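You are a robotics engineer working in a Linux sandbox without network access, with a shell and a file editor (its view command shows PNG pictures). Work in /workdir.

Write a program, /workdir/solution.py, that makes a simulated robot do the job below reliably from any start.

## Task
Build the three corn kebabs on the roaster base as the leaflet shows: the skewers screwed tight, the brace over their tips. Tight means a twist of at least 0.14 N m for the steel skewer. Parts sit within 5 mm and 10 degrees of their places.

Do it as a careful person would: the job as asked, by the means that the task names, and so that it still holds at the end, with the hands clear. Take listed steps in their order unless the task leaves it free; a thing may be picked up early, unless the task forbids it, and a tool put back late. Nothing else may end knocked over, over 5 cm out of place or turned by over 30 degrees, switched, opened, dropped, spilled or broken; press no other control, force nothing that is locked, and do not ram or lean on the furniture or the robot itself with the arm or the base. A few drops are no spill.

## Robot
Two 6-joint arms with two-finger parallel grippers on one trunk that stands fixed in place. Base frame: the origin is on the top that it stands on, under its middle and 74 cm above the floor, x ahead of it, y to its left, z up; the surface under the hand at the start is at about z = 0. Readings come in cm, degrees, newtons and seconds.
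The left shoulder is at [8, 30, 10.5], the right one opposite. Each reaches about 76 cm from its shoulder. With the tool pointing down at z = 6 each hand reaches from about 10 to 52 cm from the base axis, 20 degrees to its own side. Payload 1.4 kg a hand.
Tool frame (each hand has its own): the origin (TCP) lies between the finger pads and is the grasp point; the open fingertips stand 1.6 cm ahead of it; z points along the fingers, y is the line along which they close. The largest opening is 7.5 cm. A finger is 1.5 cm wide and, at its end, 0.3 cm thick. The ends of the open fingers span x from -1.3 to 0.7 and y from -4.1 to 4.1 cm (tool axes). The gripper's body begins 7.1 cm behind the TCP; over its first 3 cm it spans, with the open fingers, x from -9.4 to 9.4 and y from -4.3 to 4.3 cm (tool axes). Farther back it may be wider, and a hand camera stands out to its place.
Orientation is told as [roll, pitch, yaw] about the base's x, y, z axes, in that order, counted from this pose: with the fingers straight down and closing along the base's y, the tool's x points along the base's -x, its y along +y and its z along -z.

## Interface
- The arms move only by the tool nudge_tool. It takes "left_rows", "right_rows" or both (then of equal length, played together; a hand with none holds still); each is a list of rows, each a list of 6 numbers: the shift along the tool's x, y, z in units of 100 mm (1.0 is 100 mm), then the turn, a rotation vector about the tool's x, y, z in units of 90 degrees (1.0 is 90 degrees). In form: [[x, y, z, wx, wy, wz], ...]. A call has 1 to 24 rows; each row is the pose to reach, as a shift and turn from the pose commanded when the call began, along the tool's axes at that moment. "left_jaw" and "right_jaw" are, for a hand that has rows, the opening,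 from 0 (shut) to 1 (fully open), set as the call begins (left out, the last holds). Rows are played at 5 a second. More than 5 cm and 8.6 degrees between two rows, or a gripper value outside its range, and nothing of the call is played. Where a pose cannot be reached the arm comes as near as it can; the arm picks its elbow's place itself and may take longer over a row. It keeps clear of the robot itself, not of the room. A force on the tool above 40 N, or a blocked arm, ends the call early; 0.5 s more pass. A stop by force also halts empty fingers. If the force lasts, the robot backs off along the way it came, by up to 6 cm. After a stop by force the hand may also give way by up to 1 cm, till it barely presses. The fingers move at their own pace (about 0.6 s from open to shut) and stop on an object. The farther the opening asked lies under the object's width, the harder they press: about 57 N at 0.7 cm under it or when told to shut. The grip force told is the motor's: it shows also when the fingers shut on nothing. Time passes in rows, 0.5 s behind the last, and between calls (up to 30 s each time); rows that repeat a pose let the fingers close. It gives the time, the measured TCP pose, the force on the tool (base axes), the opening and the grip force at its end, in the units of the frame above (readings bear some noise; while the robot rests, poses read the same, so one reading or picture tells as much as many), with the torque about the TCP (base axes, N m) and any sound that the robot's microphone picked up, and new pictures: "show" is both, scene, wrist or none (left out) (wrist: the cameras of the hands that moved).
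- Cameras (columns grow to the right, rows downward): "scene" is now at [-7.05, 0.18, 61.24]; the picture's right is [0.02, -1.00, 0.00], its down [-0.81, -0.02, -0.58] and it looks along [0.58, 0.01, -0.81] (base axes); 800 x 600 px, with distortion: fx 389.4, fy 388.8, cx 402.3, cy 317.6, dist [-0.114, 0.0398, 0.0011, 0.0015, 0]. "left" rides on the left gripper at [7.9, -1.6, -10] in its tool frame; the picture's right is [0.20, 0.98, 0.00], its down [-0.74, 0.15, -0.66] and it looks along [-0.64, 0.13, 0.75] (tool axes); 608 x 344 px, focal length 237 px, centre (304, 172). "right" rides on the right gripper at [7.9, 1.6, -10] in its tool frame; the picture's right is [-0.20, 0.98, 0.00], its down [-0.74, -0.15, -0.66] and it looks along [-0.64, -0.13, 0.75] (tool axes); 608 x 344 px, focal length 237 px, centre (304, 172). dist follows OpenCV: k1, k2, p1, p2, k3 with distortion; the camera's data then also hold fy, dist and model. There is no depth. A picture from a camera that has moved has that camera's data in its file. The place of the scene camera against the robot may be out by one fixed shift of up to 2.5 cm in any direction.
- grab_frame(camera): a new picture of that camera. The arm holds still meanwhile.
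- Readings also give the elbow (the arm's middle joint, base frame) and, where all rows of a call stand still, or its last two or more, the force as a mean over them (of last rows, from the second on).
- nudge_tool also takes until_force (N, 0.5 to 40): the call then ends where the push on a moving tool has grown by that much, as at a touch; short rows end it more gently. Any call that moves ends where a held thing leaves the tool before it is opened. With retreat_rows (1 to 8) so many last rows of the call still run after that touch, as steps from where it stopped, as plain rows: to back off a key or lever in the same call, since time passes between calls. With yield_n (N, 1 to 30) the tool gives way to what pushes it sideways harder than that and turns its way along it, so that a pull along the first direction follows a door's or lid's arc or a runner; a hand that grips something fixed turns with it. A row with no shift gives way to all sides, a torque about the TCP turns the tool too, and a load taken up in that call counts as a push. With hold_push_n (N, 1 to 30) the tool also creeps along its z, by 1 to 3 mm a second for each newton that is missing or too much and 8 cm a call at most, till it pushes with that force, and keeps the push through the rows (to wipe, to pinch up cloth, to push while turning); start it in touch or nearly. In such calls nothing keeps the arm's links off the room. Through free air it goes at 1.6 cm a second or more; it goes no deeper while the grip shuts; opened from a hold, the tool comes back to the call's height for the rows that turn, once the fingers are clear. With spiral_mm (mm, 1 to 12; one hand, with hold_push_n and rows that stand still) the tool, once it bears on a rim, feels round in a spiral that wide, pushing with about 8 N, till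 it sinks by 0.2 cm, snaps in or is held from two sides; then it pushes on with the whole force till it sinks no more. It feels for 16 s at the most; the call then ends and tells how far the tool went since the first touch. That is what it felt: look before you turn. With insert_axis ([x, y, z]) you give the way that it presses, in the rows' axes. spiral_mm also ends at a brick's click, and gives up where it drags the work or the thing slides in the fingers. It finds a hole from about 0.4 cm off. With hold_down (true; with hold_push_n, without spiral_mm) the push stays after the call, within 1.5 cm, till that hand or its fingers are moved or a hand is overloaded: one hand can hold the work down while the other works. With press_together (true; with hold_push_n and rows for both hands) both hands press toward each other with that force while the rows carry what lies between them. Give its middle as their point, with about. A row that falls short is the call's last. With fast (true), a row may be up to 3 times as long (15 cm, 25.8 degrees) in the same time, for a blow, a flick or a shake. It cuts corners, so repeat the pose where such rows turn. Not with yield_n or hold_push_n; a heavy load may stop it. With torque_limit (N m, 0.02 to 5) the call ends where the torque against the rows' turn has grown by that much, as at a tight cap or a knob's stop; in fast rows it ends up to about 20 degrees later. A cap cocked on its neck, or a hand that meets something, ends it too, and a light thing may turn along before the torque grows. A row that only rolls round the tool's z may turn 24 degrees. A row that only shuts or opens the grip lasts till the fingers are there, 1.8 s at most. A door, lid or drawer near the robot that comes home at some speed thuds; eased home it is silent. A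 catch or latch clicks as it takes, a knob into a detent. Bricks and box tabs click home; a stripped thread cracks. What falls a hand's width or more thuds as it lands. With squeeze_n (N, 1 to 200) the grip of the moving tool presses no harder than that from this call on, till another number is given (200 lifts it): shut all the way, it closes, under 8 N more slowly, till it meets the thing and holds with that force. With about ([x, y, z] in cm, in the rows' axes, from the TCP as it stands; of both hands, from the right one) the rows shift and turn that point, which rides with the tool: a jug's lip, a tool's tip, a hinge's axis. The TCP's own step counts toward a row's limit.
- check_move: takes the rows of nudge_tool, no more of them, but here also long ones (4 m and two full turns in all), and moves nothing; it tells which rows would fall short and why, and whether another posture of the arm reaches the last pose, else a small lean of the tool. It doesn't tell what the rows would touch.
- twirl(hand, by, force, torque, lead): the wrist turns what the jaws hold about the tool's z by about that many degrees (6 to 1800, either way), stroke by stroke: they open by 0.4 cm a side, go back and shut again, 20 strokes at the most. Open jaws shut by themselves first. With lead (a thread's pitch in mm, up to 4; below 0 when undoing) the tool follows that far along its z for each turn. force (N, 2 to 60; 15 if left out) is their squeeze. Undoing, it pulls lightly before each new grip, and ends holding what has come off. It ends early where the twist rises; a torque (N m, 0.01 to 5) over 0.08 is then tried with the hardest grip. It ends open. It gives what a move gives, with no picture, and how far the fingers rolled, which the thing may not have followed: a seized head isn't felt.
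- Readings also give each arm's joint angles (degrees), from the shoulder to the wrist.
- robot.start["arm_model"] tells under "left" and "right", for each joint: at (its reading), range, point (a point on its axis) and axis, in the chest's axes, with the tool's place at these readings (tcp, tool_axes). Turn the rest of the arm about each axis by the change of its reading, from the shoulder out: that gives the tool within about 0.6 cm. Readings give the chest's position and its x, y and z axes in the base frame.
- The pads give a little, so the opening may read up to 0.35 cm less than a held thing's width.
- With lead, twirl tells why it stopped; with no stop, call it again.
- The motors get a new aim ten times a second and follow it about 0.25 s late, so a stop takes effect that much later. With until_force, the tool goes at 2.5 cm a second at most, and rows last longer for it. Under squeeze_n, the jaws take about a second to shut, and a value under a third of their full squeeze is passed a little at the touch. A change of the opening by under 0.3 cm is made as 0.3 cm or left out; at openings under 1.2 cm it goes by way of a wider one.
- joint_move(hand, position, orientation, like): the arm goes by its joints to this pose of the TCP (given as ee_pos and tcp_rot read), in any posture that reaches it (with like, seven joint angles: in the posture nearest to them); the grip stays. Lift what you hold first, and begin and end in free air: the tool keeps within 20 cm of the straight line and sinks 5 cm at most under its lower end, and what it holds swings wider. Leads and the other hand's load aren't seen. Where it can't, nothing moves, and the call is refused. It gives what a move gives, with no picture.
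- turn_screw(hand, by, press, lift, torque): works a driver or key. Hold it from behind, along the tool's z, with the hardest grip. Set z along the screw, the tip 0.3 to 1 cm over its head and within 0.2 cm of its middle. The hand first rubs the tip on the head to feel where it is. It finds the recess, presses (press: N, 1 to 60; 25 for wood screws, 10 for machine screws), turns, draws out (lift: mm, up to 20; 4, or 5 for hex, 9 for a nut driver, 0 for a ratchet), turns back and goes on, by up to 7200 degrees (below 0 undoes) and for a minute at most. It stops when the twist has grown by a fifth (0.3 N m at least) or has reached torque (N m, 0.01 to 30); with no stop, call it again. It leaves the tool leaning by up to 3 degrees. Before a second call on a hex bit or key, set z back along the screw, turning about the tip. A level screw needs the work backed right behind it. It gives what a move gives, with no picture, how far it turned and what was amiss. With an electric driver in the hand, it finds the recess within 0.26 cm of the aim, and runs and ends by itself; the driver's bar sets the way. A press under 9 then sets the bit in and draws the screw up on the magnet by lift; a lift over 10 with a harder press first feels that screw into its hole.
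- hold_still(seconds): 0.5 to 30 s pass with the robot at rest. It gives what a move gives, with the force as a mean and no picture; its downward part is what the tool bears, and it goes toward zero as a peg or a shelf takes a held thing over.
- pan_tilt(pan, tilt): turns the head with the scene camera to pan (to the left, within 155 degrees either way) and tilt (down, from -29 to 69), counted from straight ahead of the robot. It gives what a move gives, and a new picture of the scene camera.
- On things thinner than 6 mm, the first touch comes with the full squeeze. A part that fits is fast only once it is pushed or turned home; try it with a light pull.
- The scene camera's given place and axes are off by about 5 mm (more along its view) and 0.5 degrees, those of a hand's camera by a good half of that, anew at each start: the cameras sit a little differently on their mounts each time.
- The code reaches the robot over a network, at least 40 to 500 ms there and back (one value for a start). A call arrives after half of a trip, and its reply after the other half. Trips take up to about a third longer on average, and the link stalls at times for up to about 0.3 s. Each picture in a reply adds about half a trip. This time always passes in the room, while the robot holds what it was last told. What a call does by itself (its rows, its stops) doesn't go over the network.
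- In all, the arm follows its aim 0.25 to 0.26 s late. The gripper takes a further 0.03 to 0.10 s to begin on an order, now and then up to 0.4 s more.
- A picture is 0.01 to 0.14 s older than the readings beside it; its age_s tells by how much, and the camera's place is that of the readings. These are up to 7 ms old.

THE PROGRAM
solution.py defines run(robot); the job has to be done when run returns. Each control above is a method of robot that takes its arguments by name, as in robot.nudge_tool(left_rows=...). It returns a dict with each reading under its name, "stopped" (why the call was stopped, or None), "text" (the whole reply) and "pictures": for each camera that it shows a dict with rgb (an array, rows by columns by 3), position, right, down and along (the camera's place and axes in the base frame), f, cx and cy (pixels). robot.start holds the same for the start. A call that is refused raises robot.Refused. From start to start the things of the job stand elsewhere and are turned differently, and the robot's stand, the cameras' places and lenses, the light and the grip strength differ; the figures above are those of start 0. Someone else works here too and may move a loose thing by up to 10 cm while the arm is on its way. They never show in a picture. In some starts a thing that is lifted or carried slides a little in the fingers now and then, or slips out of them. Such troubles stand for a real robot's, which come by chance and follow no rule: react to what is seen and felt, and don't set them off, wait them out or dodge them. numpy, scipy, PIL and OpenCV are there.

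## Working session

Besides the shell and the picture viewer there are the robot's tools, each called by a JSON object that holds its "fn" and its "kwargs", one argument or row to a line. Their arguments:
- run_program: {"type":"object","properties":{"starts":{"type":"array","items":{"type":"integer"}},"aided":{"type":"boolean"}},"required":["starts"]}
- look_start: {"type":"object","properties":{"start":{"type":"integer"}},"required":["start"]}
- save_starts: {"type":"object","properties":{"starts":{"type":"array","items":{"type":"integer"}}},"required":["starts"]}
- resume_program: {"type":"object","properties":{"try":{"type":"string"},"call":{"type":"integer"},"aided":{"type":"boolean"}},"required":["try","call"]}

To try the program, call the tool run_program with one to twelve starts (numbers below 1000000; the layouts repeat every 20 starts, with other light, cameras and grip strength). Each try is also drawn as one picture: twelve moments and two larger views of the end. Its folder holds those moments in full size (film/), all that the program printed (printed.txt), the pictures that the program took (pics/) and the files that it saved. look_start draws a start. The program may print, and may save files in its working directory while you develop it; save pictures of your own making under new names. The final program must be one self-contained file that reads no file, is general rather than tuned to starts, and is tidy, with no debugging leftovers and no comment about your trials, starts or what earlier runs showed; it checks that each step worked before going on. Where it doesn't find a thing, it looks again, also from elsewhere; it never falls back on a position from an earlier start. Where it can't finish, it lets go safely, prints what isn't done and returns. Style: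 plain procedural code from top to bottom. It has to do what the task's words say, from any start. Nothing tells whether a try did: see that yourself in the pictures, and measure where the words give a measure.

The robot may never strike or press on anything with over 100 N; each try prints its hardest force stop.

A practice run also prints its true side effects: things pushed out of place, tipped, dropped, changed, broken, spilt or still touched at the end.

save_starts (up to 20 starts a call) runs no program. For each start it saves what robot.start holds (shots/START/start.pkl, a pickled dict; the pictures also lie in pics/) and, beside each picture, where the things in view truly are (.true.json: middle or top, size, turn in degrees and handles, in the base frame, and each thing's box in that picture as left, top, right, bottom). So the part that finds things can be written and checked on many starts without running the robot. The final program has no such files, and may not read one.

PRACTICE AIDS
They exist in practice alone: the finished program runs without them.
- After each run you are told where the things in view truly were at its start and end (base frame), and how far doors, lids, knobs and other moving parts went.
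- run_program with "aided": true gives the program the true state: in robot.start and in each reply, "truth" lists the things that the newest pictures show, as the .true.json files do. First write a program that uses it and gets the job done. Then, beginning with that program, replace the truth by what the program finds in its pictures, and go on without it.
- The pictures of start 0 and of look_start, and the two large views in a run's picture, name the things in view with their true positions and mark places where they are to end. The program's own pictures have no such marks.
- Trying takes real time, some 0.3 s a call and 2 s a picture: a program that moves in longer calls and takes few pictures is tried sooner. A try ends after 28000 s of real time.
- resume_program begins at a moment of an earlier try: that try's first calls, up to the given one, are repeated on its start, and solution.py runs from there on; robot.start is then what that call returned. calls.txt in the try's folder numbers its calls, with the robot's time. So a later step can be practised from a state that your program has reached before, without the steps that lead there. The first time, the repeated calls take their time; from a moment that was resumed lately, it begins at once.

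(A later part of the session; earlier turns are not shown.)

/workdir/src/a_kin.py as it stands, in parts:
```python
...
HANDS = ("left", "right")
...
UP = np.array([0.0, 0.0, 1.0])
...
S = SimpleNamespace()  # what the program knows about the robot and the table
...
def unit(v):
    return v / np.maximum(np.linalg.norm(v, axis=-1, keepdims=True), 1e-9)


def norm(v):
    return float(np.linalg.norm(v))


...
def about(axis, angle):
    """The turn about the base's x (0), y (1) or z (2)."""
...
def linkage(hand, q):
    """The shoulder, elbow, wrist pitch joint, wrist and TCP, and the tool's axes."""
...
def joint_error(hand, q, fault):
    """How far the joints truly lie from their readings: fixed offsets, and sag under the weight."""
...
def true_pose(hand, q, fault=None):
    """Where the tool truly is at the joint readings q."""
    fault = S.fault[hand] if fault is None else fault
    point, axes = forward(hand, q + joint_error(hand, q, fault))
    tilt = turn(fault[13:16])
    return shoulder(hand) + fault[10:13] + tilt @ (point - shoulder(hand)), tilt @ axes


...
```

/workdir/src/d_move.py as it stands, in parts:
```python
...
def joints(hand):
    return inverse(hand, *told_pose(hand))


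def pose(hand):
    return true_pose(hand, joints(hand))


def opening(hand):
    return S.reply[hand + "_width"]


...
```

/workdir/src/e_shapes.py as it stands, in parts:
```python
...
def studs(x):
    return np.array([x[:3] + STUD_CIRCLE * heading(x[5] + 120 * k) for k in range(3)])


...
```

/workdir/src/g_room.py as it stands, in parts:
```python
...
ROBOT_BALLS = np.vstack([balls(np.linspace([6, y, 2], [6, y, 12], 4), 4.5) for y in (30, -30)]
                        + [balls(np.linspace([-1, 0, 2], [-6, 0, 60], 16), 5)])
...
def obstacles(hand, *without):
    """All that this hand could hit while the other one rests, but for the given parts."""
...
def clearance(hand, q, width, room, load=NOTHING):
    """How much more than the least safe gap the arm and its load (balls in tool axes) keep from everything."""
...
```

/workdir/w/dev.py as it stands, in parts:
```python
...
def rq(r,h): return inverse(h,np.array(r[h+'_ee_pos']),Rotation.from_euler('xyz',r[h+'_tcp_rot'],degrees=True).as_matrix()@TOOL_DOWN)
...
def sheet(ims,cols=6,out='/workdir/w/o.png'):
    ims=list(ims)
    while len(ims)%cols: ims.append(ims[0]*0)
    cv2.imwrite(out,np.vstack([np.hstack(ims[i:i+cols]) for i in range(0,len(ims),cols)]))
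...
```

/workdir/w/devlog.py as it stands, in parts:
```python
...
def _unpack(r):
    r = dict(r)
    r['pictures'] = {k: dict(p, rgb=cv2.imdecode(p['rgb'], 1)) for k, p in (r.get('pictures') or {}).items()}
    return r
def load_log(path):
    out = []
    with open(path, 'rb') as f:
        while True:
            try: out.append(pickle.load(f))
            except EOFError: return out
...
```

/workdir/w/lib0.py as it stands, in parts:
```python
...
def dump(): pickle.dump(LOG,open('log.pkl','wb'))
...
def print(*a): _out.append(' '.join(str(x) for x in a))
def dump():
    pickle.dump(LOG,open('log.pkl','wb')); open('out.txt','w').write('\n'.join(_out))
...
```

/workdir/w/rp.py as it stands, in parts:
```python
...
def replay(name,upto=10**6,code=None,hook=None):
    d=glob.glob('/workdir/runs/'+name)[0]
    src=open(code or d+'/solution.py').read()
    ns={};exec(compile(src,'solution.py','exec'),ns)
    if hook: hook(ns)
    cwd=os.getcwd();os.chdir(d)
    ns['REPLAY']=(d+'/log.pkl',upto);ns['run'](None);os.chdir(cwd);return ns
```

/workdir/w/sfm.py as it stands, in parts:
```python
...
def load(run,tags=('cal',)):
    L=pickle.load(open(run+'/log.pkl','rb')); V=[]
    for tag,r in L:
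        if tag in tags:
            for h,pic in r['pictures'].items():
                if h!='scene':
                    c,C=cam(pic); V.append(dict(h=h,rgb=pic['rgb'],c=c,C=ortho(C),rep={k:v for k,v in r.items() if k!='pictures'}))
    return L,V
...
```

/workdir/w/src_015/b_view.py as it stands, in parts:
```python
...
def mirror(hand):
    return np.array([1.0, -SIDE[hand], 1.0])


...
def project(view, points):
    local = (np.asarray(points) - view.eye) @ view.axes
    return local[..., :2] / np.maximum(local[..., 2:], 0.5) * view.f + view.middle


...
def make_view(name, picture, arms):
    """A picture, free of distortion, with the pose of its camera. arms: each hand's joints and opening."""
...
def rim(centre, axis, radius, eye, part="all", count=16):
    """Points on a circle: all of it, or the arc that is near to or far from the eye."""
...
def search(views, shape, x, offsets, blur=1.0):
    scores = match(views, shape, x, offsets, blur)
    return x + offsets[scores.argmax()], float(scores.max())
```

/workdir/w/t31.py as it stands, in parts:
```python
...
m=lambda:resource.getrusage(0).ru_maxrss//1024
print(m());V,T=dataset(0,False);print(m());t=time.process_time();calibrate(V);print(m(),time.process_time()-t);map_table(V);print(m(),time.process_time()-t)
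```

View /workdir/w/o.png

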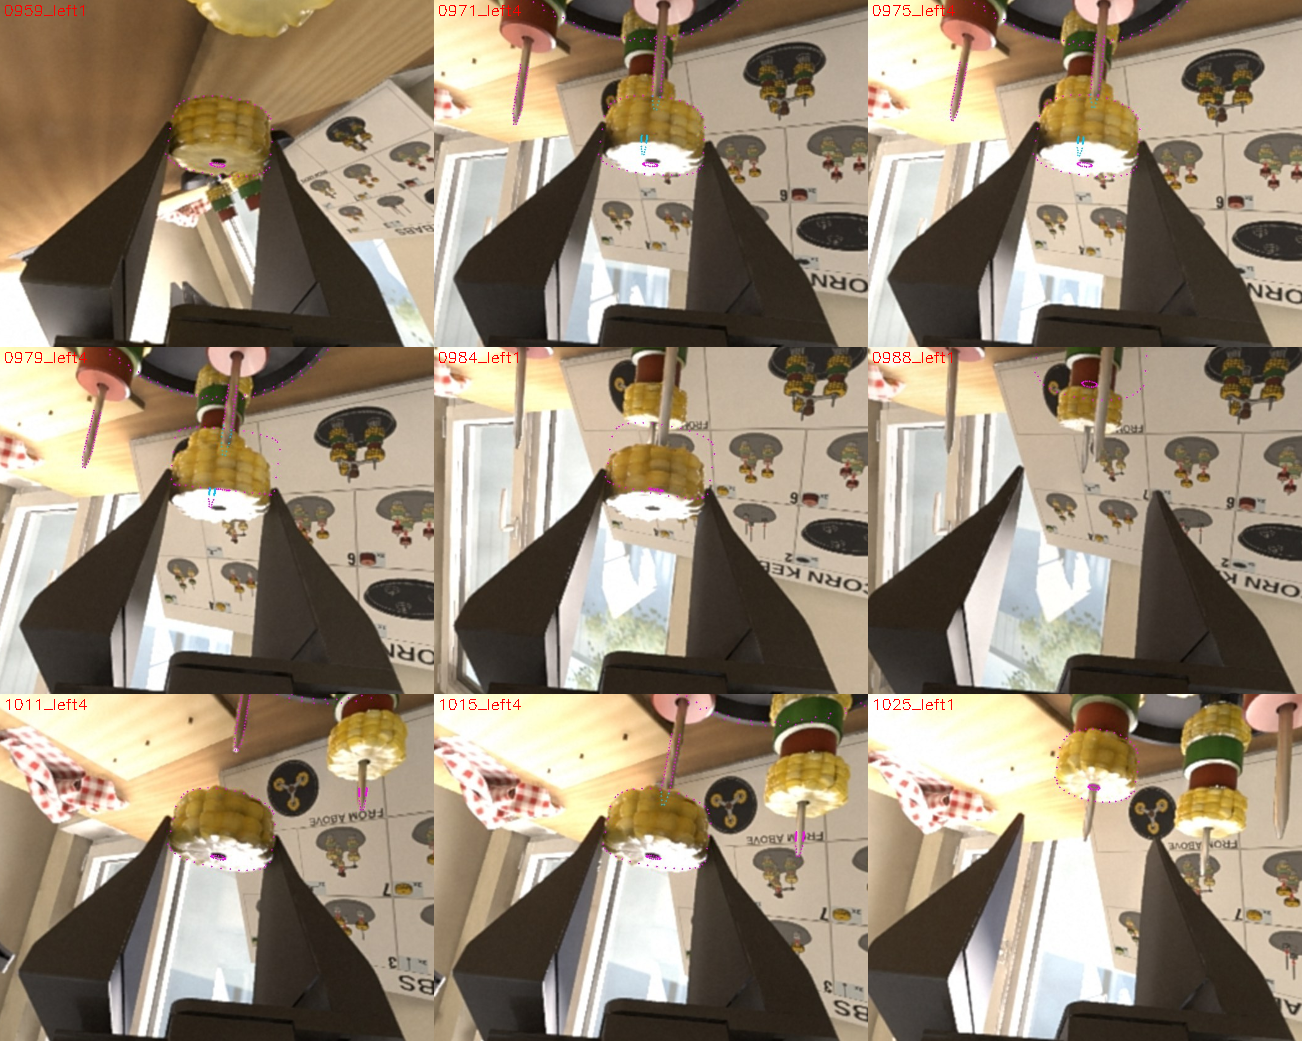

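```bash
cd /workdir && cat > w/st1.py <<'E'
import sys,re,glob,numpy as np
np.set_printoptions(precision=2,suppress=True,linewidth=200)
def vec(s): return np.array(s.split(),float)
for d in sorted(glob.glob('/workdir/runs/%s_start*'%sys.argv[1])):
    print(d[-11:]);L=open(d+'/out.txt').read().split('\n');cur=None;out=[]
    for l in L:
        if l.startswith('take'):
            cur=dict(kind=l.split()[1],tilt=np.linalg.norm(vec(re.search(r'\[(.*?)\]',l)[1])[3:5]),e=[],press=0,site=0,s=None,slip=0);out.append(cur)
        if cur is None: continue
        m=re.search(r'true-est \[(.*?)\]',l)
        if l.startswith('    sight') and cur['s'] is None and m: cur['s']=np.linalg.norm(vec(m[1])[:2])
        if l.startswith('    held'):
            sl=vec(re.search(r'slip \[(.*?)\]',l)[1]);cur['slip']=max(cur['slip'],abs(sl[2]))
            if m and not cur['press']: cur['e'].append(np.linalg.norm(vec(m[1])[:2]))
        cur['press']+=l.startswith('    press');cur['site']+=l.startswith('    site')
    print('  '+' | '.join('%s%s %.0f/%.0f/%.0f s%d p%d%s'%(c['kind'][:2],'T' if c['tilt']>10 else '',100*(c['s'] or 0),100*c['e'][0] if c['e'] else 0,100*c['e'][-1] if c['e'] else 0,c['site'],c['press'],' SL%.1f'%c['slip'] if c['slip'] else '') for c in out if c['site']))
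E
python3 w/st1.py 017; awk '/^take brace/{c++} c==2' runs/017_start12/out.txt | cut -c1-190 | head -50
```

```text
/017_start0
  sk 6/4/8 s2 p1 | sk 9/15/67 s4 p1 SL1.8 | sk 18/29/17 s2 p1 | co 5/1/20 s4 p1 | co 3/5/30 s3 p1 | co 6/13/24 s2 p1 | zu 7/16/19 s3 p1 | zuT 15/14/11 s3 p1 | zuT 6/13/11 s3 p1 | saT 6/4/2 s3 p1 | sa 11/8/5 s2 p1
/017_start1
  sk 17/9/20 s4 p1 | sk 3/12/11 s5 p7 | sk 22/16/14 s3 p1 | co 29/13/25 s2 p1 | co 19/8/24 s2 p1 | co 4/10/21 s2 p1 | zuT 8/11/14 s3 p1 | zu 14/19/24 s3 p1 | zu 13/9/18 s3 p1 | sa 5/16/15 s2 p1 | sa 5/17/29 s2 p1 | sa 7/4/12 s2 p1 | co 23/20/20 s3 p1 | coT 14/24/4 s4 p1 | coT 1/13/30 s4 p1 | br 0/0/0 s8 p9
017_start12
  sk 12/13/15 s2 p1 | sk 14/6/20 s2 p1 | sk 24/9/901 s2 p1 | co 14/14/18 s3 p1 | co 16/20/21 s2 p1 | co 15/13/14 s3 p1 | zu 1/1/22 s2 p1 | zu 5/17/16 s2 p1 | zuT 11/14/1 s2 p1 | sa 21/21/17 s2 p1 | sa 12/18/6 s2 p1 | sa 20/8/17 s2 p1 | co 12/16/15 s4 p1 | co 4/7/15 s2 p3 SL0.5 | co 25/30/17 s2 p1 | br 0/0/0 s11 p18 | br 0/0/0 s11 p18 | br 0/0/0 s12 p18 | br 0/0/0 s12 p18 | br 0/0/0 s11 p18
017_start18
  sk 19/8/9 s2 p1 | sk 8/11/15 s4 p1 | sk 4/10/905 s3 p1 | co 17/18/10 s2 p1 | co 47/38/38 s2 p1 | coT 4/8/21 s3 p1 | zu 9/14/6 s2 p1 | zu 14/17/1 s2 p1 | zu 21/26/6 s2 p1 | sa 21/11/10 s2 p1 | sa 8/12/9 s2 p1 | sa 7/8/19 s3 p1 | co 11/17/19 s4 p2 | co 9/18/7 s4 p2 | co 19/16/3 s4 p3 | br 0/0/0 s12 p18 | br 0/0/0 s4 p1
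/017_start2
  sk 21/22/22 s4 p7 | sk 15/22/19 s6 p7 | sk 20/21/911 s4 p1 | co 14/11/3 s2 p1 | co 15/13/8 s2 p1 | co 16/13/14 s5 p7 | zu 19/12/7 s2 p1 | zu 17/22/8 s3 p1 | zuT 5/5/20 s2 p1 | sa 17/30/1 s2 p1 | sa 9/5/12 s2 p1 | sa 14/9/14 s2 p1 | co 11/10/13 s3 p1 | co 7/13/10 s4 p1 | co 6/6/14 s4 p1 | br 0/0/0 s3 p1
/017_start5
  sk 17/8/15 s3 p1 | sk 20/26/9 s2 p1 | sk 22/26/14 s2 p1 | co 6/5/5 s3 p1 | co 14/17/25 s2 p1 | co 8/18/20 s2 p1 | zuT 6/3/9 s2 p1 | zu 14/20/18 s2 p1 | zu 7/15/16 s2 p1 | sa 7/8/7 s3 p1 | saT 11/13/13 s2 p1 | sa 28/43/29 s3 p1 | co 14/13/13 s3 p1 | coT 54/57/85 s4 p1 SL1.0 | coT 11/3/9 s3 p1 | br 0/0/0 s2 p1
/017_start7
  sk 24/22/16 s4 p1 | sk 10/13/23 s3 p1 | sk 10/27/4 s3 p1 | co 19/17/12 s3 p1 SL0.9 | co 1/6/8 s4 p1 | co 10/20/13 s4 p1 | zu 7/8/1 s2 p1 | zu 16/13/6 s2 p1 | zu 14/5/24 s2 p1 | sa 11/11/15 s4 p1 | sa 16/18/18 s2 p1 | saT 29/14/4 s2 p1 | co 11/10/5 s2 p1 | co 22/19/8 s2 p1 | co 14/16/42 s5 p8 | br 0/0/0 s11 p18 | br 0/0/0 s12 p18 | br 0/0/0 s9 p18 | br 0/0/0 s4 p6
take brace right [ 17.78  -5.87   0.01   0.43   0.44 -52.05] pitch 30 n 809 t 1155.4
    sight brace n 812 [ 0.04 -0.07  0.   -0.17 -0.05 -0.08] share 0.682 like 1.364 
    width 2.28
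    held brace n 816 slip [-0.03 -0.03  0.   -0.63 -1.41 -0.61] [ 0.01 -1.39] share 0.695 0.7 at [ 17.96  -5.98   0.01  -1.03  -0.46 -52.74] 
    held brace n 818 slip [-0.03 -0.02  0.   -0.73 -0.91 -0.6 ] [ 0.01 -0.94] share 0.684 0.67 at [ 17.72  -6.22   2.81  -0.51   0.62 -52.53] 
mount brace 0 [37.66 -6.83 14.74] low 11.488 n 818
    held brace n 827 slip [-0.01 -0.03  0.   -0.52 -1.56 -0.32] [ 0.01 -1.79] share 0.743 0.76 at [  37.8    -6.81   17.59   -0.57    0.04 -121.27] 
    base [-0.17  0.29  0.    0.    0.   -6.35] 0.517
    site [-0.02 -0.02  0.   -0.57 -1.63 -0.39 -0.09  0.07 -0.1  -0.09  0.06  0.09] shares [0.76 0.79 0.53 0.54] off [ 0.31 -0.27  2.75]
    held brace n 833 slip [-0.02 -0.02  0.   -0.38 -2.71 -0.56] [ 0.02 -2.73] share 0.744 0.74 at [  37.52   -6.58   15.21   -1.07    0.21 -127.91] 
    base [-0.    0.01  0.    0.    0.    3.57] 0.378
    site [-0.02 -0.01  0.   -0.35 -2.7  -0.45 -0.02 -0.01 -0.01 -0.01 -0.01 -0.06] shares [0.75 0.9  0.45 0.29] off [ 0.03 -0.04  0.46]
    held brace n 837 slip [-0.02 -0.02  0.   -0.42 -2.22 -0.38] [ 0.02 -2.5 ] share 0.793 0.8 at [  37.49   -6.54   15.1     0.61   -0.08 -124.04] 
    base [-0.56 -0.09  0.    0.    0.    1.52] 0.549
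    site [-0.02 -0.01  0.   -0.51 -2.22 -0.45 -0.03  0.03 -0.14 -0.02  0.01 -0.11] shares [0.78 0.92 0.46 0.77] off [0.55 0.09 0.21]
    held brace n 843 slip [-0.01 -0.02  0.   -0.64 -2.18 -0.54] [ 0.02 -2.27] share 0.794 0.78 at [  36.91   -6.63   15.45   -0.18   -0.14 -122.76] 
    base [0.3  0.22 0.   0.   0.   1.2 ] 0.48
    site [-0.01 -0.02  0.   -0.6  -2.1  -0.48 -0.03 -0.02 -0.   -0.02 -0.02 -0.06] shares [0.77 0.82 0.51 0.42] off [-0.34 -0.22  0.71]
    press [-0.03 -0.02  0.06] [0.4 1.  5.2]
    press [ 0.05 -0.11  0.06] [-0.8 -1.   2.6]
    press [ 0.09 -0.11  0.01] [-2.4 -0.7  3.4]
    press [ 0.14 -0.08 -0.04] [-3.9 -2.4  1.4]
    press [ 0.23 -0.07 -0.03] [-2.1 -0.5  2.6]
    press [ 0.28 -0.06 -0.03] [-1.8 -1.4  2. ]
    held brace n 854 slip [ 0.01  0.    0.   -1.02 -0.93  0.05] [ 0.04 -1.2 ] share 0.806 0.78 at [  37.1    -6.57   16.14    1.69    0.61 -120.82] 
    base [ 0.35 -0.35  0.    0.    0.    1.11] 0.608
    site [ 0.01  0.    0.   -1.12 -1.22 -0.14  0.    0.03 -0.02 -0.    0.02 -0.15] shares [0.77 0.77 0.57 0.7 ] off [-0.47  0.18  1.38]
    held brace n 858 slip [ 0.01 -0.    0.   -0.85 -0.74  0.24] [ 0.04 -1.12] share 0.782 0.8 at [  37.54   -6.79   15.12    0.48   -0.44 -120.06] 
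    base [-0.47  0.24  0.    0.    0.    2.59] 0.493
    site [ 0.    0.01  0.   -1.15 -1.44 -0.16 -0.08 -0.01 -0.11 -0.04 -0.   -0.01] shares [0.75 0.74 0.45 0.7 ] off [ 0.42 -0.29  0.27]
    held brace n 862 slip [ 0.   -0.    0.   -1.26 -1.43 -0.3 ] [ 0.03 -1.46] share 0.773 0.77 at [  37.08   -6.55   15.15    0.25    0.34 -117.64] 
    base [-0.28 -0.1   0.    0.    0.   -5.02] 0.546
    site [ 0.   -0.    0.   -1.28 -1.64 -0.4   0.03 -0.01 -0.1   0.02 -0.01 -0.12] shares [0.75 0.93 0.33 0.74] off [0.28 0.05 0.31]
    held brace n 868 slip [-0.   -0.01  0.   -1.2  -1.81 -0.49] [ 0.04 -1.71] share 0.769 0.74 at [  36.86   -6.58   15.31   -0.36   -0.   -122.96] 
    base [ 0.53  0.17  0.    0.    0.   -4.2 ] 0.547
    site [-0.   -0.    0.   -1.29 -1.82 -0.6  -0.03 -0.04 -0.01 -0.1   0.03  0.14] shares [0.78 0.87 0.56 0.58] off [-0.43 -0.21  0.56]
    press [ 0.1   0.03 -0.16] [-0.5  0.1  6.2]
    press [ 0.15  0.02 -0.16] [-0.7 -0.6  3.5]
    press [ 0.14  0.04 -0.15] [0.2 1.3 3. ]
    press [ 0.21  0.01 -0.16] [-2.  -1.4  1.9]
    press [ 0.25  0.04 -0.16] [-2.  -1.1  1.6]
    press [ 0.28  0.01 -0.19] [-1.2 -1.4  0.2]
    held brace n 879 slip [-0.03 -0.02  0.   -0.64 -2.93 -0.73] [ 0.03 -3.01] share 0.749 0.76 at [  37.22   -6.42   16.04   -0.78   -0.14 -126.88] 
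    base [ 0.26 -0.32  0.    0.    0.    4.95] 0.616
    site [-0.02 -0.02  0.   -0.59 -3.03 -0.56  0.   -0.01 -0.02  0.   -0.01 -0.1 ] shares [0.75 0.89 0.55 0.65] off [-0.39  0.34  1.28]
    held brace n 888 slip [-0.01 -0.02  0.   -0.86 -1.95 -0.54] [ 0.03 -2.34] share 0.764 0.77 at [  37.47   -6.76   15.31    0.99    0.16 -121.87] 
    base [-0.73  0.21  0.    0.    0.   -0.41] 0.564
    site [-0.01 -0.01  0.   -0.87 -1.91 -0.51  0.01 -0.05 -0.1  -0.   -0.04 -0.01] shares [0.75 0.81 0.35 0.78] off [ 0.6  -0.22  0.47]
    held brace n 893 slip [-0.02 -0.02  0.   -0.82 -2.37 -0.59] [ 0.03 -2.65] share 0.705 0.76 at [  36.82   -6.52   15.28   -0.66   -0.04 -122.32] 
    base [-0.04 -0.04  0.    0.    0.   -1.5 ] 0.548
```

```bash
cd /workdir && for k in 1 2 5 18; do grep "sight brace" runs/017_start$k/out.txt | tail -1 | cut -c1-150; done; python3 - <<'E'
import cv2,glob,numpy as np
ims=[]
for k in (1,2,5,18):
    f=sorted(glob.glob('/workdir/runs/017_start%d/ov/*1.jpg'%k))[-1];im=cv2.imread(f)[0:500,250:950];cv2.putText(im,f[-28:],(3,15),0,.5,(0,0,255),1);ims.append(im)
cv2.imwrite('/workdir/w/o.png',np.vstack([np.hstack(ims[:2]),np.hstack(ims[2:])]))
E
```

```text
    sight brace n 903 [ 0.1  -0.11 -0.01  0.1  -0.29 -0.43] share 0.629 like 1.259 
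    sight brace n 1024 [-0.05  0.04 -0.    0.58 -1.17 -1.1 ] share 0.911 like 1.822 
    sight brace n 1050 [-0.05  0.09  0.   -1.49  2.56 -0.29] share 0.549 like 1.098 
    sight brace n 1546 [-0.45  0.19 -0.    0.37  0.71 -0.85] share 0.65 like 1.3 
```

View /workdir/w/o.png

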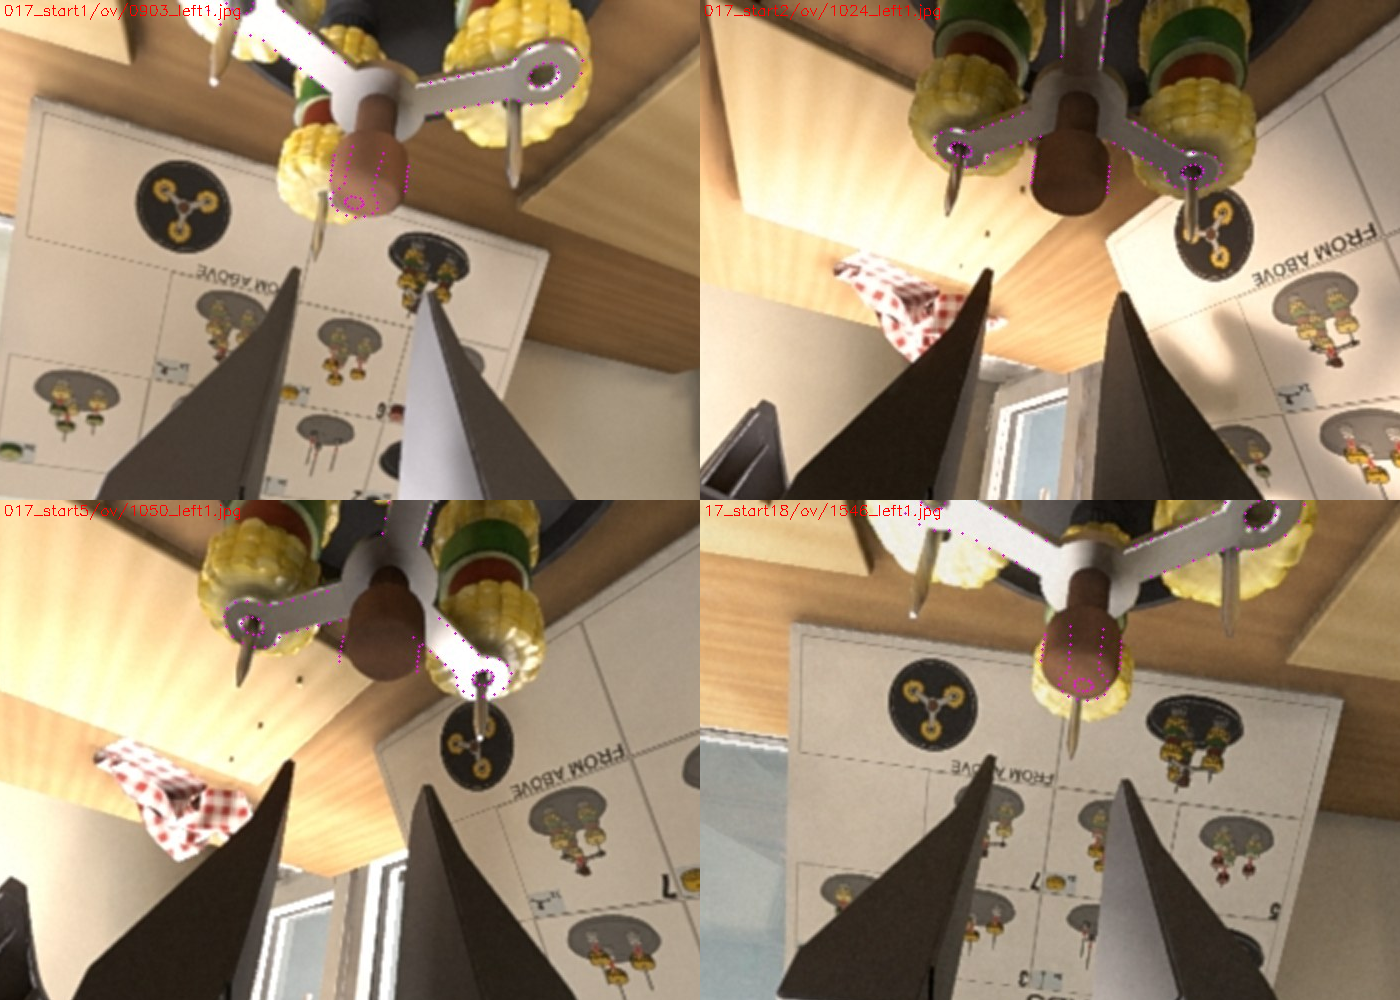

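```bash
cd /workdir && cat w/rp.py w/dump1.py
```

```text
# exec'd helper: replay(RUN, upto, code, hook) runs the run's own solution offline; returns its namespace
import glob,sys,os
def replay(name,upto=10**6,code=None,hook=None):
    d=glob.glob('/workdir/runs/'+name)[0]
    src=open(code or d+'/solution.py').read()
    ns={};exec(compile(src,'solution.py','exec'),ns)
    if hook: hook(ns)
    cwd=os.getcwd();os.chdir(d)
    ns['REPLAY']=(d+'/log.pkl',upto);ns['run'](None);os.chdir(cwd);return ns
exec(open('/workdir/w/rp.py').read())
import pickle,copy
for name in sys.argv[1:]:
    out=[]
    def hook(ns):
        S=ns['S'];old=ns['see_held']
        def see_held(hand,view):
            n=S.robot.n;both=S.robot.old[n][1].get('camera')=='scene'
            out.append(dict(n=n,both=both,hand=hand,state=copy.deepcopy({k:getattr(S,k) for k in('fault','base','skewers','held')}),reply={k:v for k,v in S.reply.items() if k!='pictures'},truth=S.robot.truth))
            return old(hand,view)
        ns['see_held']=see_held
    replay(name,hook=hook)
    pickle.dump(out,open('/workdir/w/cal/H%s.pkl'%name,'wb'));print(name,len(out))
```

```bash
cd /workdir && cat > w/dump1.py <<'E'
exec(open('/workdir/w/rp.py').read())
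import pickle,copy
for name in sys.argv[1:]:
    out=[]
    def hook(ns):
        S=ns['S'];old=ns['see_held'];olds=ns['sight'];oldm=ns['map_table']
        def st(**kw):
            n=S.robot.n
            out.append(dict(n=n,both=S.robot.old[n][1].get('camera')=='scene',state=copy.deepcopy({k:getattr(S,k,None) for k in('fault','base','base0','stacks','held','loose','boards','fixed','goal','command')}),reply={k:v for k,v in S.reply.items() if k!='pictures'},caller=sys._getframe(2).f_code.co_name,**kw))
        def see_held(hand,view): st(what='held',hand=hand);return old(hand,view)
        def sight(view,kind,x,reach=.5): st(what='sight',hand=view.name,kind=kind,x=x.copy());return olds(view,kind,x,reach)
        def map_table(v): oldm(v);S.base0=S.base.copy()
        ns.update(see_held=see_held,sight=sight,map_table=map_table)
    ns=replay(name,hook=hook)
    pickle.dump(out,open('/workdir/w/cal/H%s.pkl'%name,'wb'));print(name,len(out),ns['NOTES'][-2][-80:])
E
export OMP_NUM_THREADS=1 OPENBLAS_NUM_THREADS=1; (timeout 570 python3 w/dump1.py 017_start0 017_start5 017_start12 017_start2 > w/a.txt 2>&1 & timeout 570 python3 w/dump1.py 017_start1 017_start7 017_start18 > w/b.txt 2>&1; wait); cat w/a.txt w/b.txt | cut -c1-200
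```

```text
017_start1 133 DONE t 1649.8
1792, in run
    put_on(kind, k)
    ~~~~~~^^^^^^^^^
  File "solution.py", line 1781, in put_on
    raise Trouble(last)
Trouble: no brace is found within reach

017_start7 182 1781, in put_on
    raise Trouble(last)
Trouble: no brace is found within reach

017_start18 154 DONE t 2378.3
```

```bash
cd /workdir && ls -la w/cal/H017*; export OMP_NUM_THREADS=1 OPENBLAS_NUM_THREADS=1; for k in 0 5 12 2; do [ -f w/cal/H017_start$k.pkl ] || (python3 w/dump1.py 017_start$k > w/a$k.txt 2>&1 &) ; done; grep -n -B3 -A12 "n 662" runs/017_start7/out.txt | cut -c1-260 | head -40; python3 w/pic.py 017_start7 0.7 2 662 757 767 2>&1 | tail -1; cat w/pic.py
```

```text
-rw-r--r-- 1 agent agent 1922860 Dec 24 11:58 w/cal/H017_start0.pkl
-rw-r--r-- 1 agent agent 2969681 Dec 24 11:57 w/cal/H017_start1.pkl
-rw-r--r-- 1 agent agent 4011831 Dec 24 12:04 w/cal/H017_start12.pkl
-rw-r--r-- 1 agent agent 3332811 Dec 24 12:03 w/cal/H017_start18.pkl
-rw-r--r-- 1 agent agent 2634388 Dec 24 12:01 w/cal/H017_start5.pkl
-rw-r--r-- 1 agent agent 3602891 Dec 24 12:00 w/cal/H017_start7.pkl
248-    low [34.86 -1.49  7.29 -0.33  0.27 49.91] [ 0.1 -1.3 -1.2]
249-    sight sausage n 658 [ 0.11  0.02 -0.    1.1  -0.29  0.  ] share 0.826 like 1.503 true-est [ 0.11  0.13 -0.03]
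250-take sausage right [ 46.87 -49.91   1.56  63.96  58.7    0.  ] pitch 72 n 658 t 1091.7
251:    sight sausage n 662 [-0.33 -0.1  -0.    1.22  1.01  0.  ] share 0.387 like 0.703 true-est [-4.58 43.33  6.61]
252:TROUBLE the sausage is not where it was n 662 t 1100.4
253-stock sausage [-0.28 -0.02 -0.03  7.58  1.07  0.  ] 0.0 [37.44 -6.03 -0.03  0.    0.    0.42]
254-    loose [('corn', array([33.06, 26.26,  1.1 ,  0.  ,  0.  ,  0.  ])), ('corn', array([30.94, 37.15, -0.26,  0.  ,  0.  ,  0.  ])), ('corn', array([19.43, 28.67, -0.09,  0.  ,  0.  ,  0.  ])), ('sausage', array([32.54,  4.35,  1.67, -3.28, 91.05,  0.  ]))
255-take sausage right [32.54  4.35  1.67 -3.28 91.05  0.  ] pitch 90 n 727 t 1200.4
256-    sight sausage n 730 [ 0.07  0.04 -0.   -0.05 -2.11  0.  ] share 0.785 like 1.428 true-est [ 0.03  0.11 -0.19]
257-    width 3.13
258-    held sausage n 734 slip [ 0.07  0.03  0.   -0.57 -1.05 -0.21] [-0.04 -0.86] share 0.712 0.74 at [32.54  4.39  1.56 -4.5  87.98  0.56] true-est [ 0.01  0.11 -0.09]
259-    held sausage n 736 slip [ 0.08  0.03  0.   -0.37 -1.04 -0.21] [-0.04 -0.77] share 0.714 0.7 at [32.56  4.42  4.43 -3.87 87.98  0.25] true-est [-0.02  0.08 -0.06]
260-put down sausage [ 22.    -6.     1.53  49.92  74.88 -23.69] n 736
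261-    held sausage n 739 slip [ 0.07  0.02  0.   -0.59 -1.22 -0.07] [-0.04 -0.83] share 0.668 0.72 at [ 21.9   -5.94   5.44  49.44  75.05 -23.02] true-est [-0.05  0.2  -0.14]
262-    sight sausage n 744 [-0.42  0.14 -0.   -0.   -0.54  0.  ] share 0.872 like 1.585 true-est [-0.04  0.13 -0.04]
263-take sausage left [ 21.58  -5.86   1.53  49.92  74.35 -23.69] pitch 65 n 744 t 1249.0
264-    sight sausage n 757 [ 0.2  -0.06 -0.   -3.83 -2.7   0.  ] share 0.811 like 1.475 true-est [-0.22  0.19 -0.11]
# pic.py RUN scale cols [x0,y0,x1,y1] n n n ... : montage of logged pictures
exec(open('/workdir/w/dev.py').read())
d=glob.glob('/workdir/runs/'+sys.argv[1])[0];L=load_log(d+'/log.pkl');s=float(sys.argv[2]);ims=[];a=sys.argv[4:];c=(0,0,608,344)
if ',' in a[0]: c=eval(a.pop(0))
for n in a:
    for h,p in _unpack(L[int(n)][2])['pictures'].items():
        im=p['rgb'][c[1]:c[3],c[0]:c[2],::-1] if h!='scene' else p['rgb'][...,::-1]
        im=cv2.resize(im,(int((c[2]-c[0])*s),int((c[3]-c[1])*s)),interpolation=cv2.INTER_CUBIC);cv2.putText(im,n,(3,15),0,.6,(0,0,255),2);ims.append(im)
sheet(ims,int(sys.argv[3]))
```

```bash
cd /workdir && cat > w/t33.py <<'E'
exec(open('w/dev.py').read())
L=load_log('runs/017_start7/log.pkl');H=pickle.load(open('w/cal/H017_start7.pkl','rb'))
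d=[d for d in H if d['n']==757][0];vars(S).update(d['state'])
for n in (757,759,760,768):
    r=L[n][2] if 'time' in L[n][2] else L[n-1][2];q=rq(r,'left');k,a=linkage('left',q);print(n,q,'\n',k)
    pts=np.vstack([np.linspace(k[1],k[2],9),k[3]])
    D=cdist(pts,ROBOT_BALLS[:,:3])-ROBOT_BALLS[:,3];print(D.min(1),D.argmin(1))
print(r['text'][-300:])
E
python3 w/t33.py; ls runs/017_start7/film; python3 w/pic.py 017_start7 1 2 757 767
```

```text
757 [-49.75  13.55 108.81  45.93 -25.25 108.26] 
 [[ 7.29 28.47 10.5 ]
 [11.29 23.75 36.16]
 [26.74  5.51 28.12]
 [27.71  4.36 20.87]
 [22.02 -5.75  8.17]]
[21.01 21.21 21.79 21.77 21.89 22.32 23.1  24.14 25.38 25.55] [ 3  3  3 16 15 15 15 14 14 12]
759 [-49.96  16.7  114.29  36.17 -25.13 108.58] 
 [[ 7.29 28.47 10.5 ]
 [12.17 22.66 35.79]
 [26.6   5.49 24.25]
 [27.66  4.23 17.03]
 [22.14 -6.05  4.39]]
[21.15 21.05 21.34 21.57 21.74 22.18 22.84 23.83 24.92 25.15] [ 3  3  3 15 15 14 14 14 13 11]
760 [-49.86  16.75 114.46  35.82 -25.37 107.96] 
 [[ 7.29 28.47 10.5 ]
 [12.19 22.65 35.78]
 [26.62  5.54 24.15]
 [27.69  4.27 16.94]
 [22.12 -6.04  4.35]]
[21.15 21.04 21.32 21.6  21.77 22.21 22.87 23.86 24.94 25.18] [ 3  3  3 15 15 14 14 13 13 11]
768 [-49.18  15.3  110.76  43.24 -25.32 108.02] 
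 [[ 7.31 28.49 10.5 ]
 [11.86 23.21 35.96]
 [27.12  5.55 26.39]
 [28.01  4.51 19.12]
 [22.25 -5.48  6.36]]
[21.09 21.18 21.66 21.9  22.06 22.58 23.36 24.35 25.65 25.73] [ 3  3  3 15 15 15 14 14 14 12]
.8, 0.0, 99.1, 73.7, 91.0, -0.9]
right_elbow: [1.72, -29.3, 36.1]
left joints allow a turn about the tool's z of: [230.0, 0.0]
the left forearm leant on something, up to 8 N
chest position: [0.0, 0.01, 10.49]
chest axes: [[1.0, 0.0, 0.0], [0.0, 1.0, 0.0], [0.0, 0.0, 1.0]]
head pan, tilt: [4.9, 63.3]
00_0s.png
01_761s.png
02_1168s.png
03_1447s.png
04_1570s.png
05_1788s.png
06_1884s.png
07_2038s.png
08_2090s.png
09_2250s.png
10_2285s.png
11_2546s.png
```

```bash
cd /workdir && cat >> w/t33.py <<'E'
r=L[760][2];q=rq(r,'left');p,a=true_pose('left',q)
print('tool axes',a.T)
for k,f in enumerate(studs(S.base)):
    for z in (14.75,12,8): print(k,z,'in tool',(f+z*UP-p)@a*mirror('left'))
print('wrist in tool',(linkage('left',q)[0][2:4]-p)@a)
print(clearance('left',q,4.8,obstacles('left',*S.loose)))
E
python3 w/t33.py | tail -15
```

```text
tool axes [[-0.52 -0.74  0.43]
 [-0.83  0.56 -0.02]
 [-0.22 -0.36 -0.9 ]]
0 14.75 in tool [ -4.41  17.3  -14.52]
0 12 in tool [ -5.58  17.23 -12.03]
0 8 in tool [-7.29 17.14 -8.41]
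1 14.75 in tool [ -3.66   8.33 -14.4 ]
1 12 in tool [ -4.83   8.26 -11.92]
1 8 in tool [-6.54  8.16 -8.3 ]
2 14.75 in tool [  2.99  13.44 -11.13]
2 12 in tool [ 1.82 13.38 -8.64]
2 8 in tool [ 0.11 13.28 -5.03]
wrist in tool [[ -0.67   2.2  -23.7 ]
 [ -3.36   0.77 -16.96]]
0.6165370518127755
```

View /workdir/runs/017_start7/film/05_1788s.png

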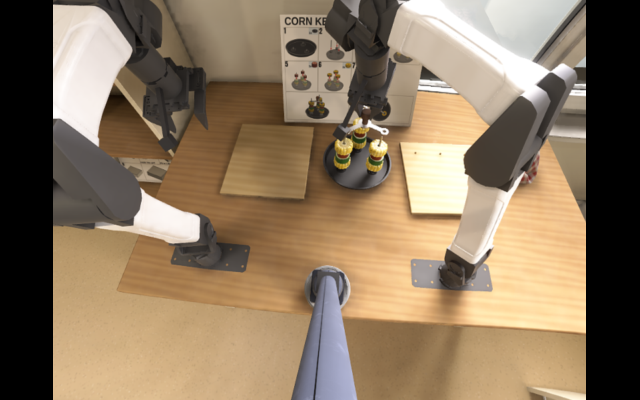

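```bash
cd /workdir && cat > w/t34.py <<'E'
exec(open('w/dev.py').read())
ims=[]
def draw(name,ns):
  L=load_log('runs/%s/log.pkl'%name);H=pickle.load(open('w/cal/H%s.pkl'%name,'rb'))
  for d in [d for d in H if d['both']][ns]:
    vars(S).update(d['state']);S.reply=d['reply'];h=d['hand']
    v=make_view('scene',_unpack(L[d['n']][2])['pictures']['scene'],{g:(joints(g),opening(g)) for g in HANDS})
    q=joints(h);q=q+joint_error(h,q,S.fault[h]);k,a=linkage(h,q);p,_=pose(h);k=k+p-k[4]
    out=about(2,q[0])@about(1,q[1]+q[2]+q[3]-180)@[1,0,0]
    im=cv2.resize(((v.image[...,::-1]/255.)**.55*255).astype(np.uint8),None,fx=2,fy=2,interpolation=cv2.INTER_CUBIC)
    def pl(P,c): cv2.polylines(im,[(project(v,P)*2).astype(np.int32)],False,c,1)
    pl(k[1:],(0,0,255));pl([k[3],k[3]+8*out],(0,255,0))
    for t in (2,4,6,8): cv2.circle(im,tuple((project(v,k[3]+t*out)*2).astype(int)),2,(0,255,0),-1)
    for c in (k[2],k[3]): pl(rim(c,unit(v.eye-c),4.5,v.eye+UP),(255,0,255))
    u=(project(v,k[3])*2).astype(int);x0=np.clip(u[0]-200,0,1200);y0=np.clip(u[1]-200,0,800);ims.append(im[y0:y0+400,x0:x0+400])
draw('017_start7',slice(0,60,10));draw('017_start18',slice(0,60,10))
sheet(ims,4)
E
python3 w/t34.py
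```

```text
(no output)
```

View /workdir/w/o.png

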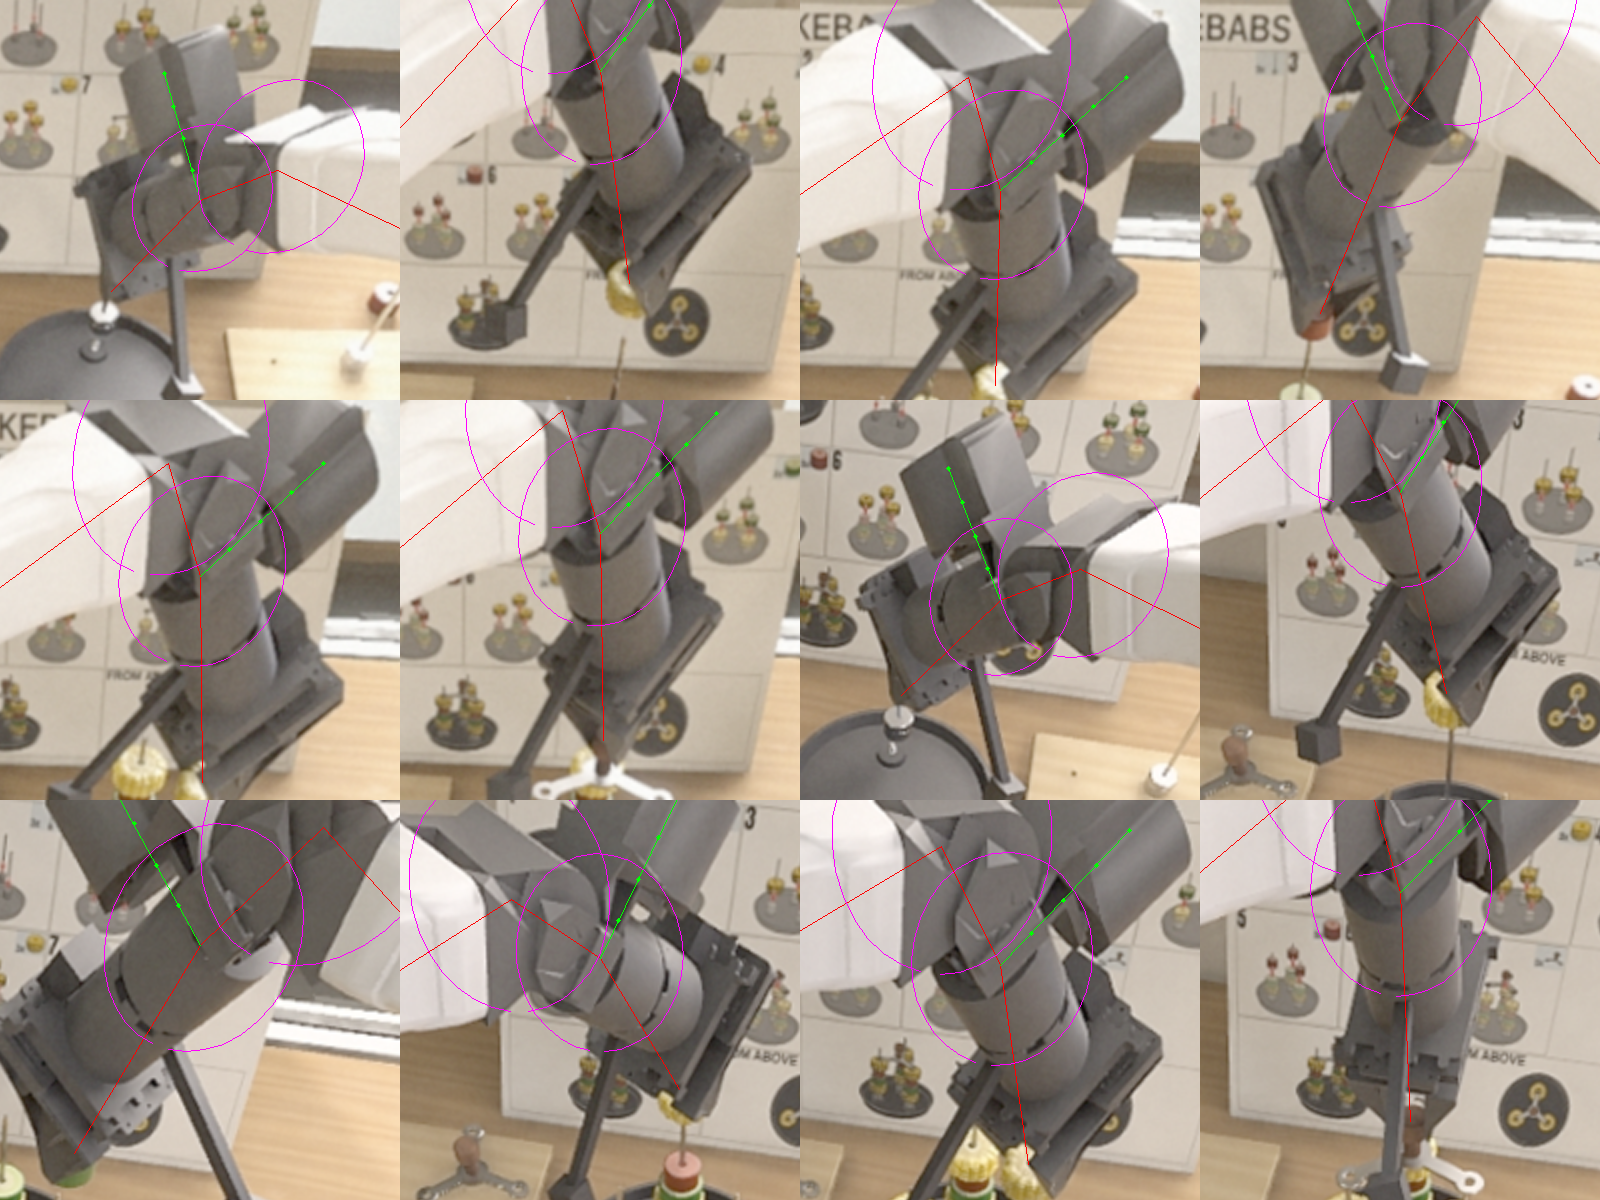

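```bash
cd /workdir; for k in 2 7 18; do echo == $k; grep -E "^    loose|TROUBLE|^take|put down" runs/017_start$k/out.txt | sed 's/array//g; s/  */ /g' | tail -n 9 | cut -c1-250; done; grep -B8 -A8 "n 3[0-9][0-9] slip \[.*-0.9" runs/017_start7/out.txt | grep -E "held|take" | cut -c1-200 | head; grep -E "held corn" runs/017_start7/out.txt | head -7 | cut -c1-200
```

```text
== 2
take corn left [18.75 31.34 -0.08 0. 0. 0. ] pitch 30 n 718 t 1166.7
TROUBLE the left hand is held up on its way to the corn n 724 t 1175.5
 loose [('corn', ([30.15, 37.19, 1.17, 0. , 0. , 0. ])), ('corn', ([35.57, 46.85, -0.13, 0. , 0. , 0. ])), ('brace', ([ 47.39, 35.22, 1.2 , 0.2 , 0.33, -165.44]))]
take corn left [30.15 37.19 1.17 0. 0. 0. ] pitch 30 n 789 t 1268.0
take corn left [35.57 46.85 -0.13 0. 0. 0. ] pitch 30 n 823 t 1326.0
TROUBLE no corn is found within reach n 856 t 1368.0
 loose [('corn', ([18.77, 31.42, -0.13, 0. , 0. , 0. ])), ('brace', ([ 47.47, 35.22, 1.18, 0.04, 0.23, -45.62]))]
take corn left [18.77 31.42 -0.13 0. 0. 0. ] pitch 20 n 944 t 1460.3
take brace left [ 47.47 35.22 1.18 0.04 0.23 -45.62] pitch 30 n 989 t 1531.8
== 7
 loose [('sausage', ([ 47.11, -50.11, 1.34, 64.52, 59.62, 0. ])), ('sausage', ([ 47.16, -58.86, 1.47, 35.73, -1.37, 0. ])), ('brace', ([ 18.02, -2.16, 0.13, 0.58, 1. , -153.31]))]
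take brace right [ 18.02 -2.16 0.13 0.58 1. -153.31] pitch 30 n 1432 t 2226.5
TROUBLE the right hand does not reach [37. -6. 20.] n 1482 t 2307.4
put down brace [ 18. -4. 0. 0. 0. -155.22] n 1482
 loose [('sausage', ([ 46.85, -49.97, 1.62, 65.28, 58.46, 0. ])), ('sausage', ([ 47.39, -59.19, 1.2 , 37.8 , -5.18, 0. ])), ('brace', ([ 18.01, -4.06, 0.06, 0.48, 0.24, -156.35]))]
take brace right [ 18.01 -4.06 0.06 0.48 0.24 -156.35] pitch 30 n 1561 t 2420.4
TROUBLE the brace is not where it was n 1563 t 2445.7
 loose [('sausage', ([ 47.32, -50.26, 1.16, 65.58, 60.69, 0. ])), ('sausage', ([ 47.01, -58.72, 1.6 , 38.02, -4.23, 0. ]))]
TROUBLE no brace is found within reach n 1628 t 2546.2
== 18
put down corn [ 16. 8. 0. 0. 0. -55.56] n 1114
take corn left [ 16.21 7.76 0. 1.3 -0.17 -55.56] pitch 30 n 1140 t 1777.2
take brace left [ 40. 29.88 1.21 0.65 0.45 136.16] pitch 30 n 1209 t 1860.2
TROUBLE the brace does not go on n 1354 t 2062.1
put down brace [ 14. 16. 0. 0. 0. 101.1] n 1355
 loose []
TROUBLE no brace is found within reach n 1440 t 2182.1
 loose [('brace', ([ 14.04, 15.95, -0. , 0.17, 0.77, -139.26]))]
take brace left [ 14.04 15.95 -0. 0.17 0.77 -139.26] pitch 30 n 1502 t 2299.7
    held corn n 389 slip [-0.01 -0.01  0.86  0.17 12.13 -0.04] [ 0.86 12.13] share 0.776 0.69 at [38.9   9.24  1.97 13.88  0.35  0.05] true-est [-0.06  0.16 -0.74]
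    held corn n 391 slip [ 0.02 -0.02 -0.01 -0.34  2.05 -0.  ] [-0.01  2.05] share 0.655 0.31 at [38.87  9.35  4.06  4.21  0.55  0.06] true-est [0.05 0.04 0.05]
    held corn n 395 slip [ 0.   -0.01 -0.01  1.74  0.84 -0.03] [-0.01  0.8 ] share 0.573 0.61 at [ 42.65  -6.07  17.86  -2.32  -0.3  -50.1 ] true-est [-0.   -0.02  0.04]
    held corn n 401 slip [ 0.02 -0.02 -0.01 -0.01 -1.06 -0.04] [-0.01 -1.25] share 0.584 0.61 at [ 42.61  -6.14  15.23  -0.18   2.58 -50.26] true-est [-0.11 -0.11  0.08]
    held corn n 410 slip [ 0.01 -0.02 -0.01  0.38 -0.62 -0.03] [-0.01 -0.86] share 0.664 0.66 at [ 42.7   -5.92  15.22  -0.2   -0.65 -50.23] true-est [-0.1  -0.07  0.08]
    held corn n 412 slip [-0.01 -0.01 -0.01 -0.21 -1.18 -0.01] [-0.02 -1.24] share 0.701 0.69 at [ 42.69  -5.75  13.6    0.15  -0.27 -50.15] true-est [-0.09 -0.14 -0.1 ]
    held corn n 423 slip [-0.03 -0.03  0.   -0.05 -2.12 -0.03] [-0.02 -1.47] share 0.616 0.65 at [34.36 19.89  1.1  -0.63  0.79 -0.03] true-est [ 0.06 -0.01  0.1 ]
```

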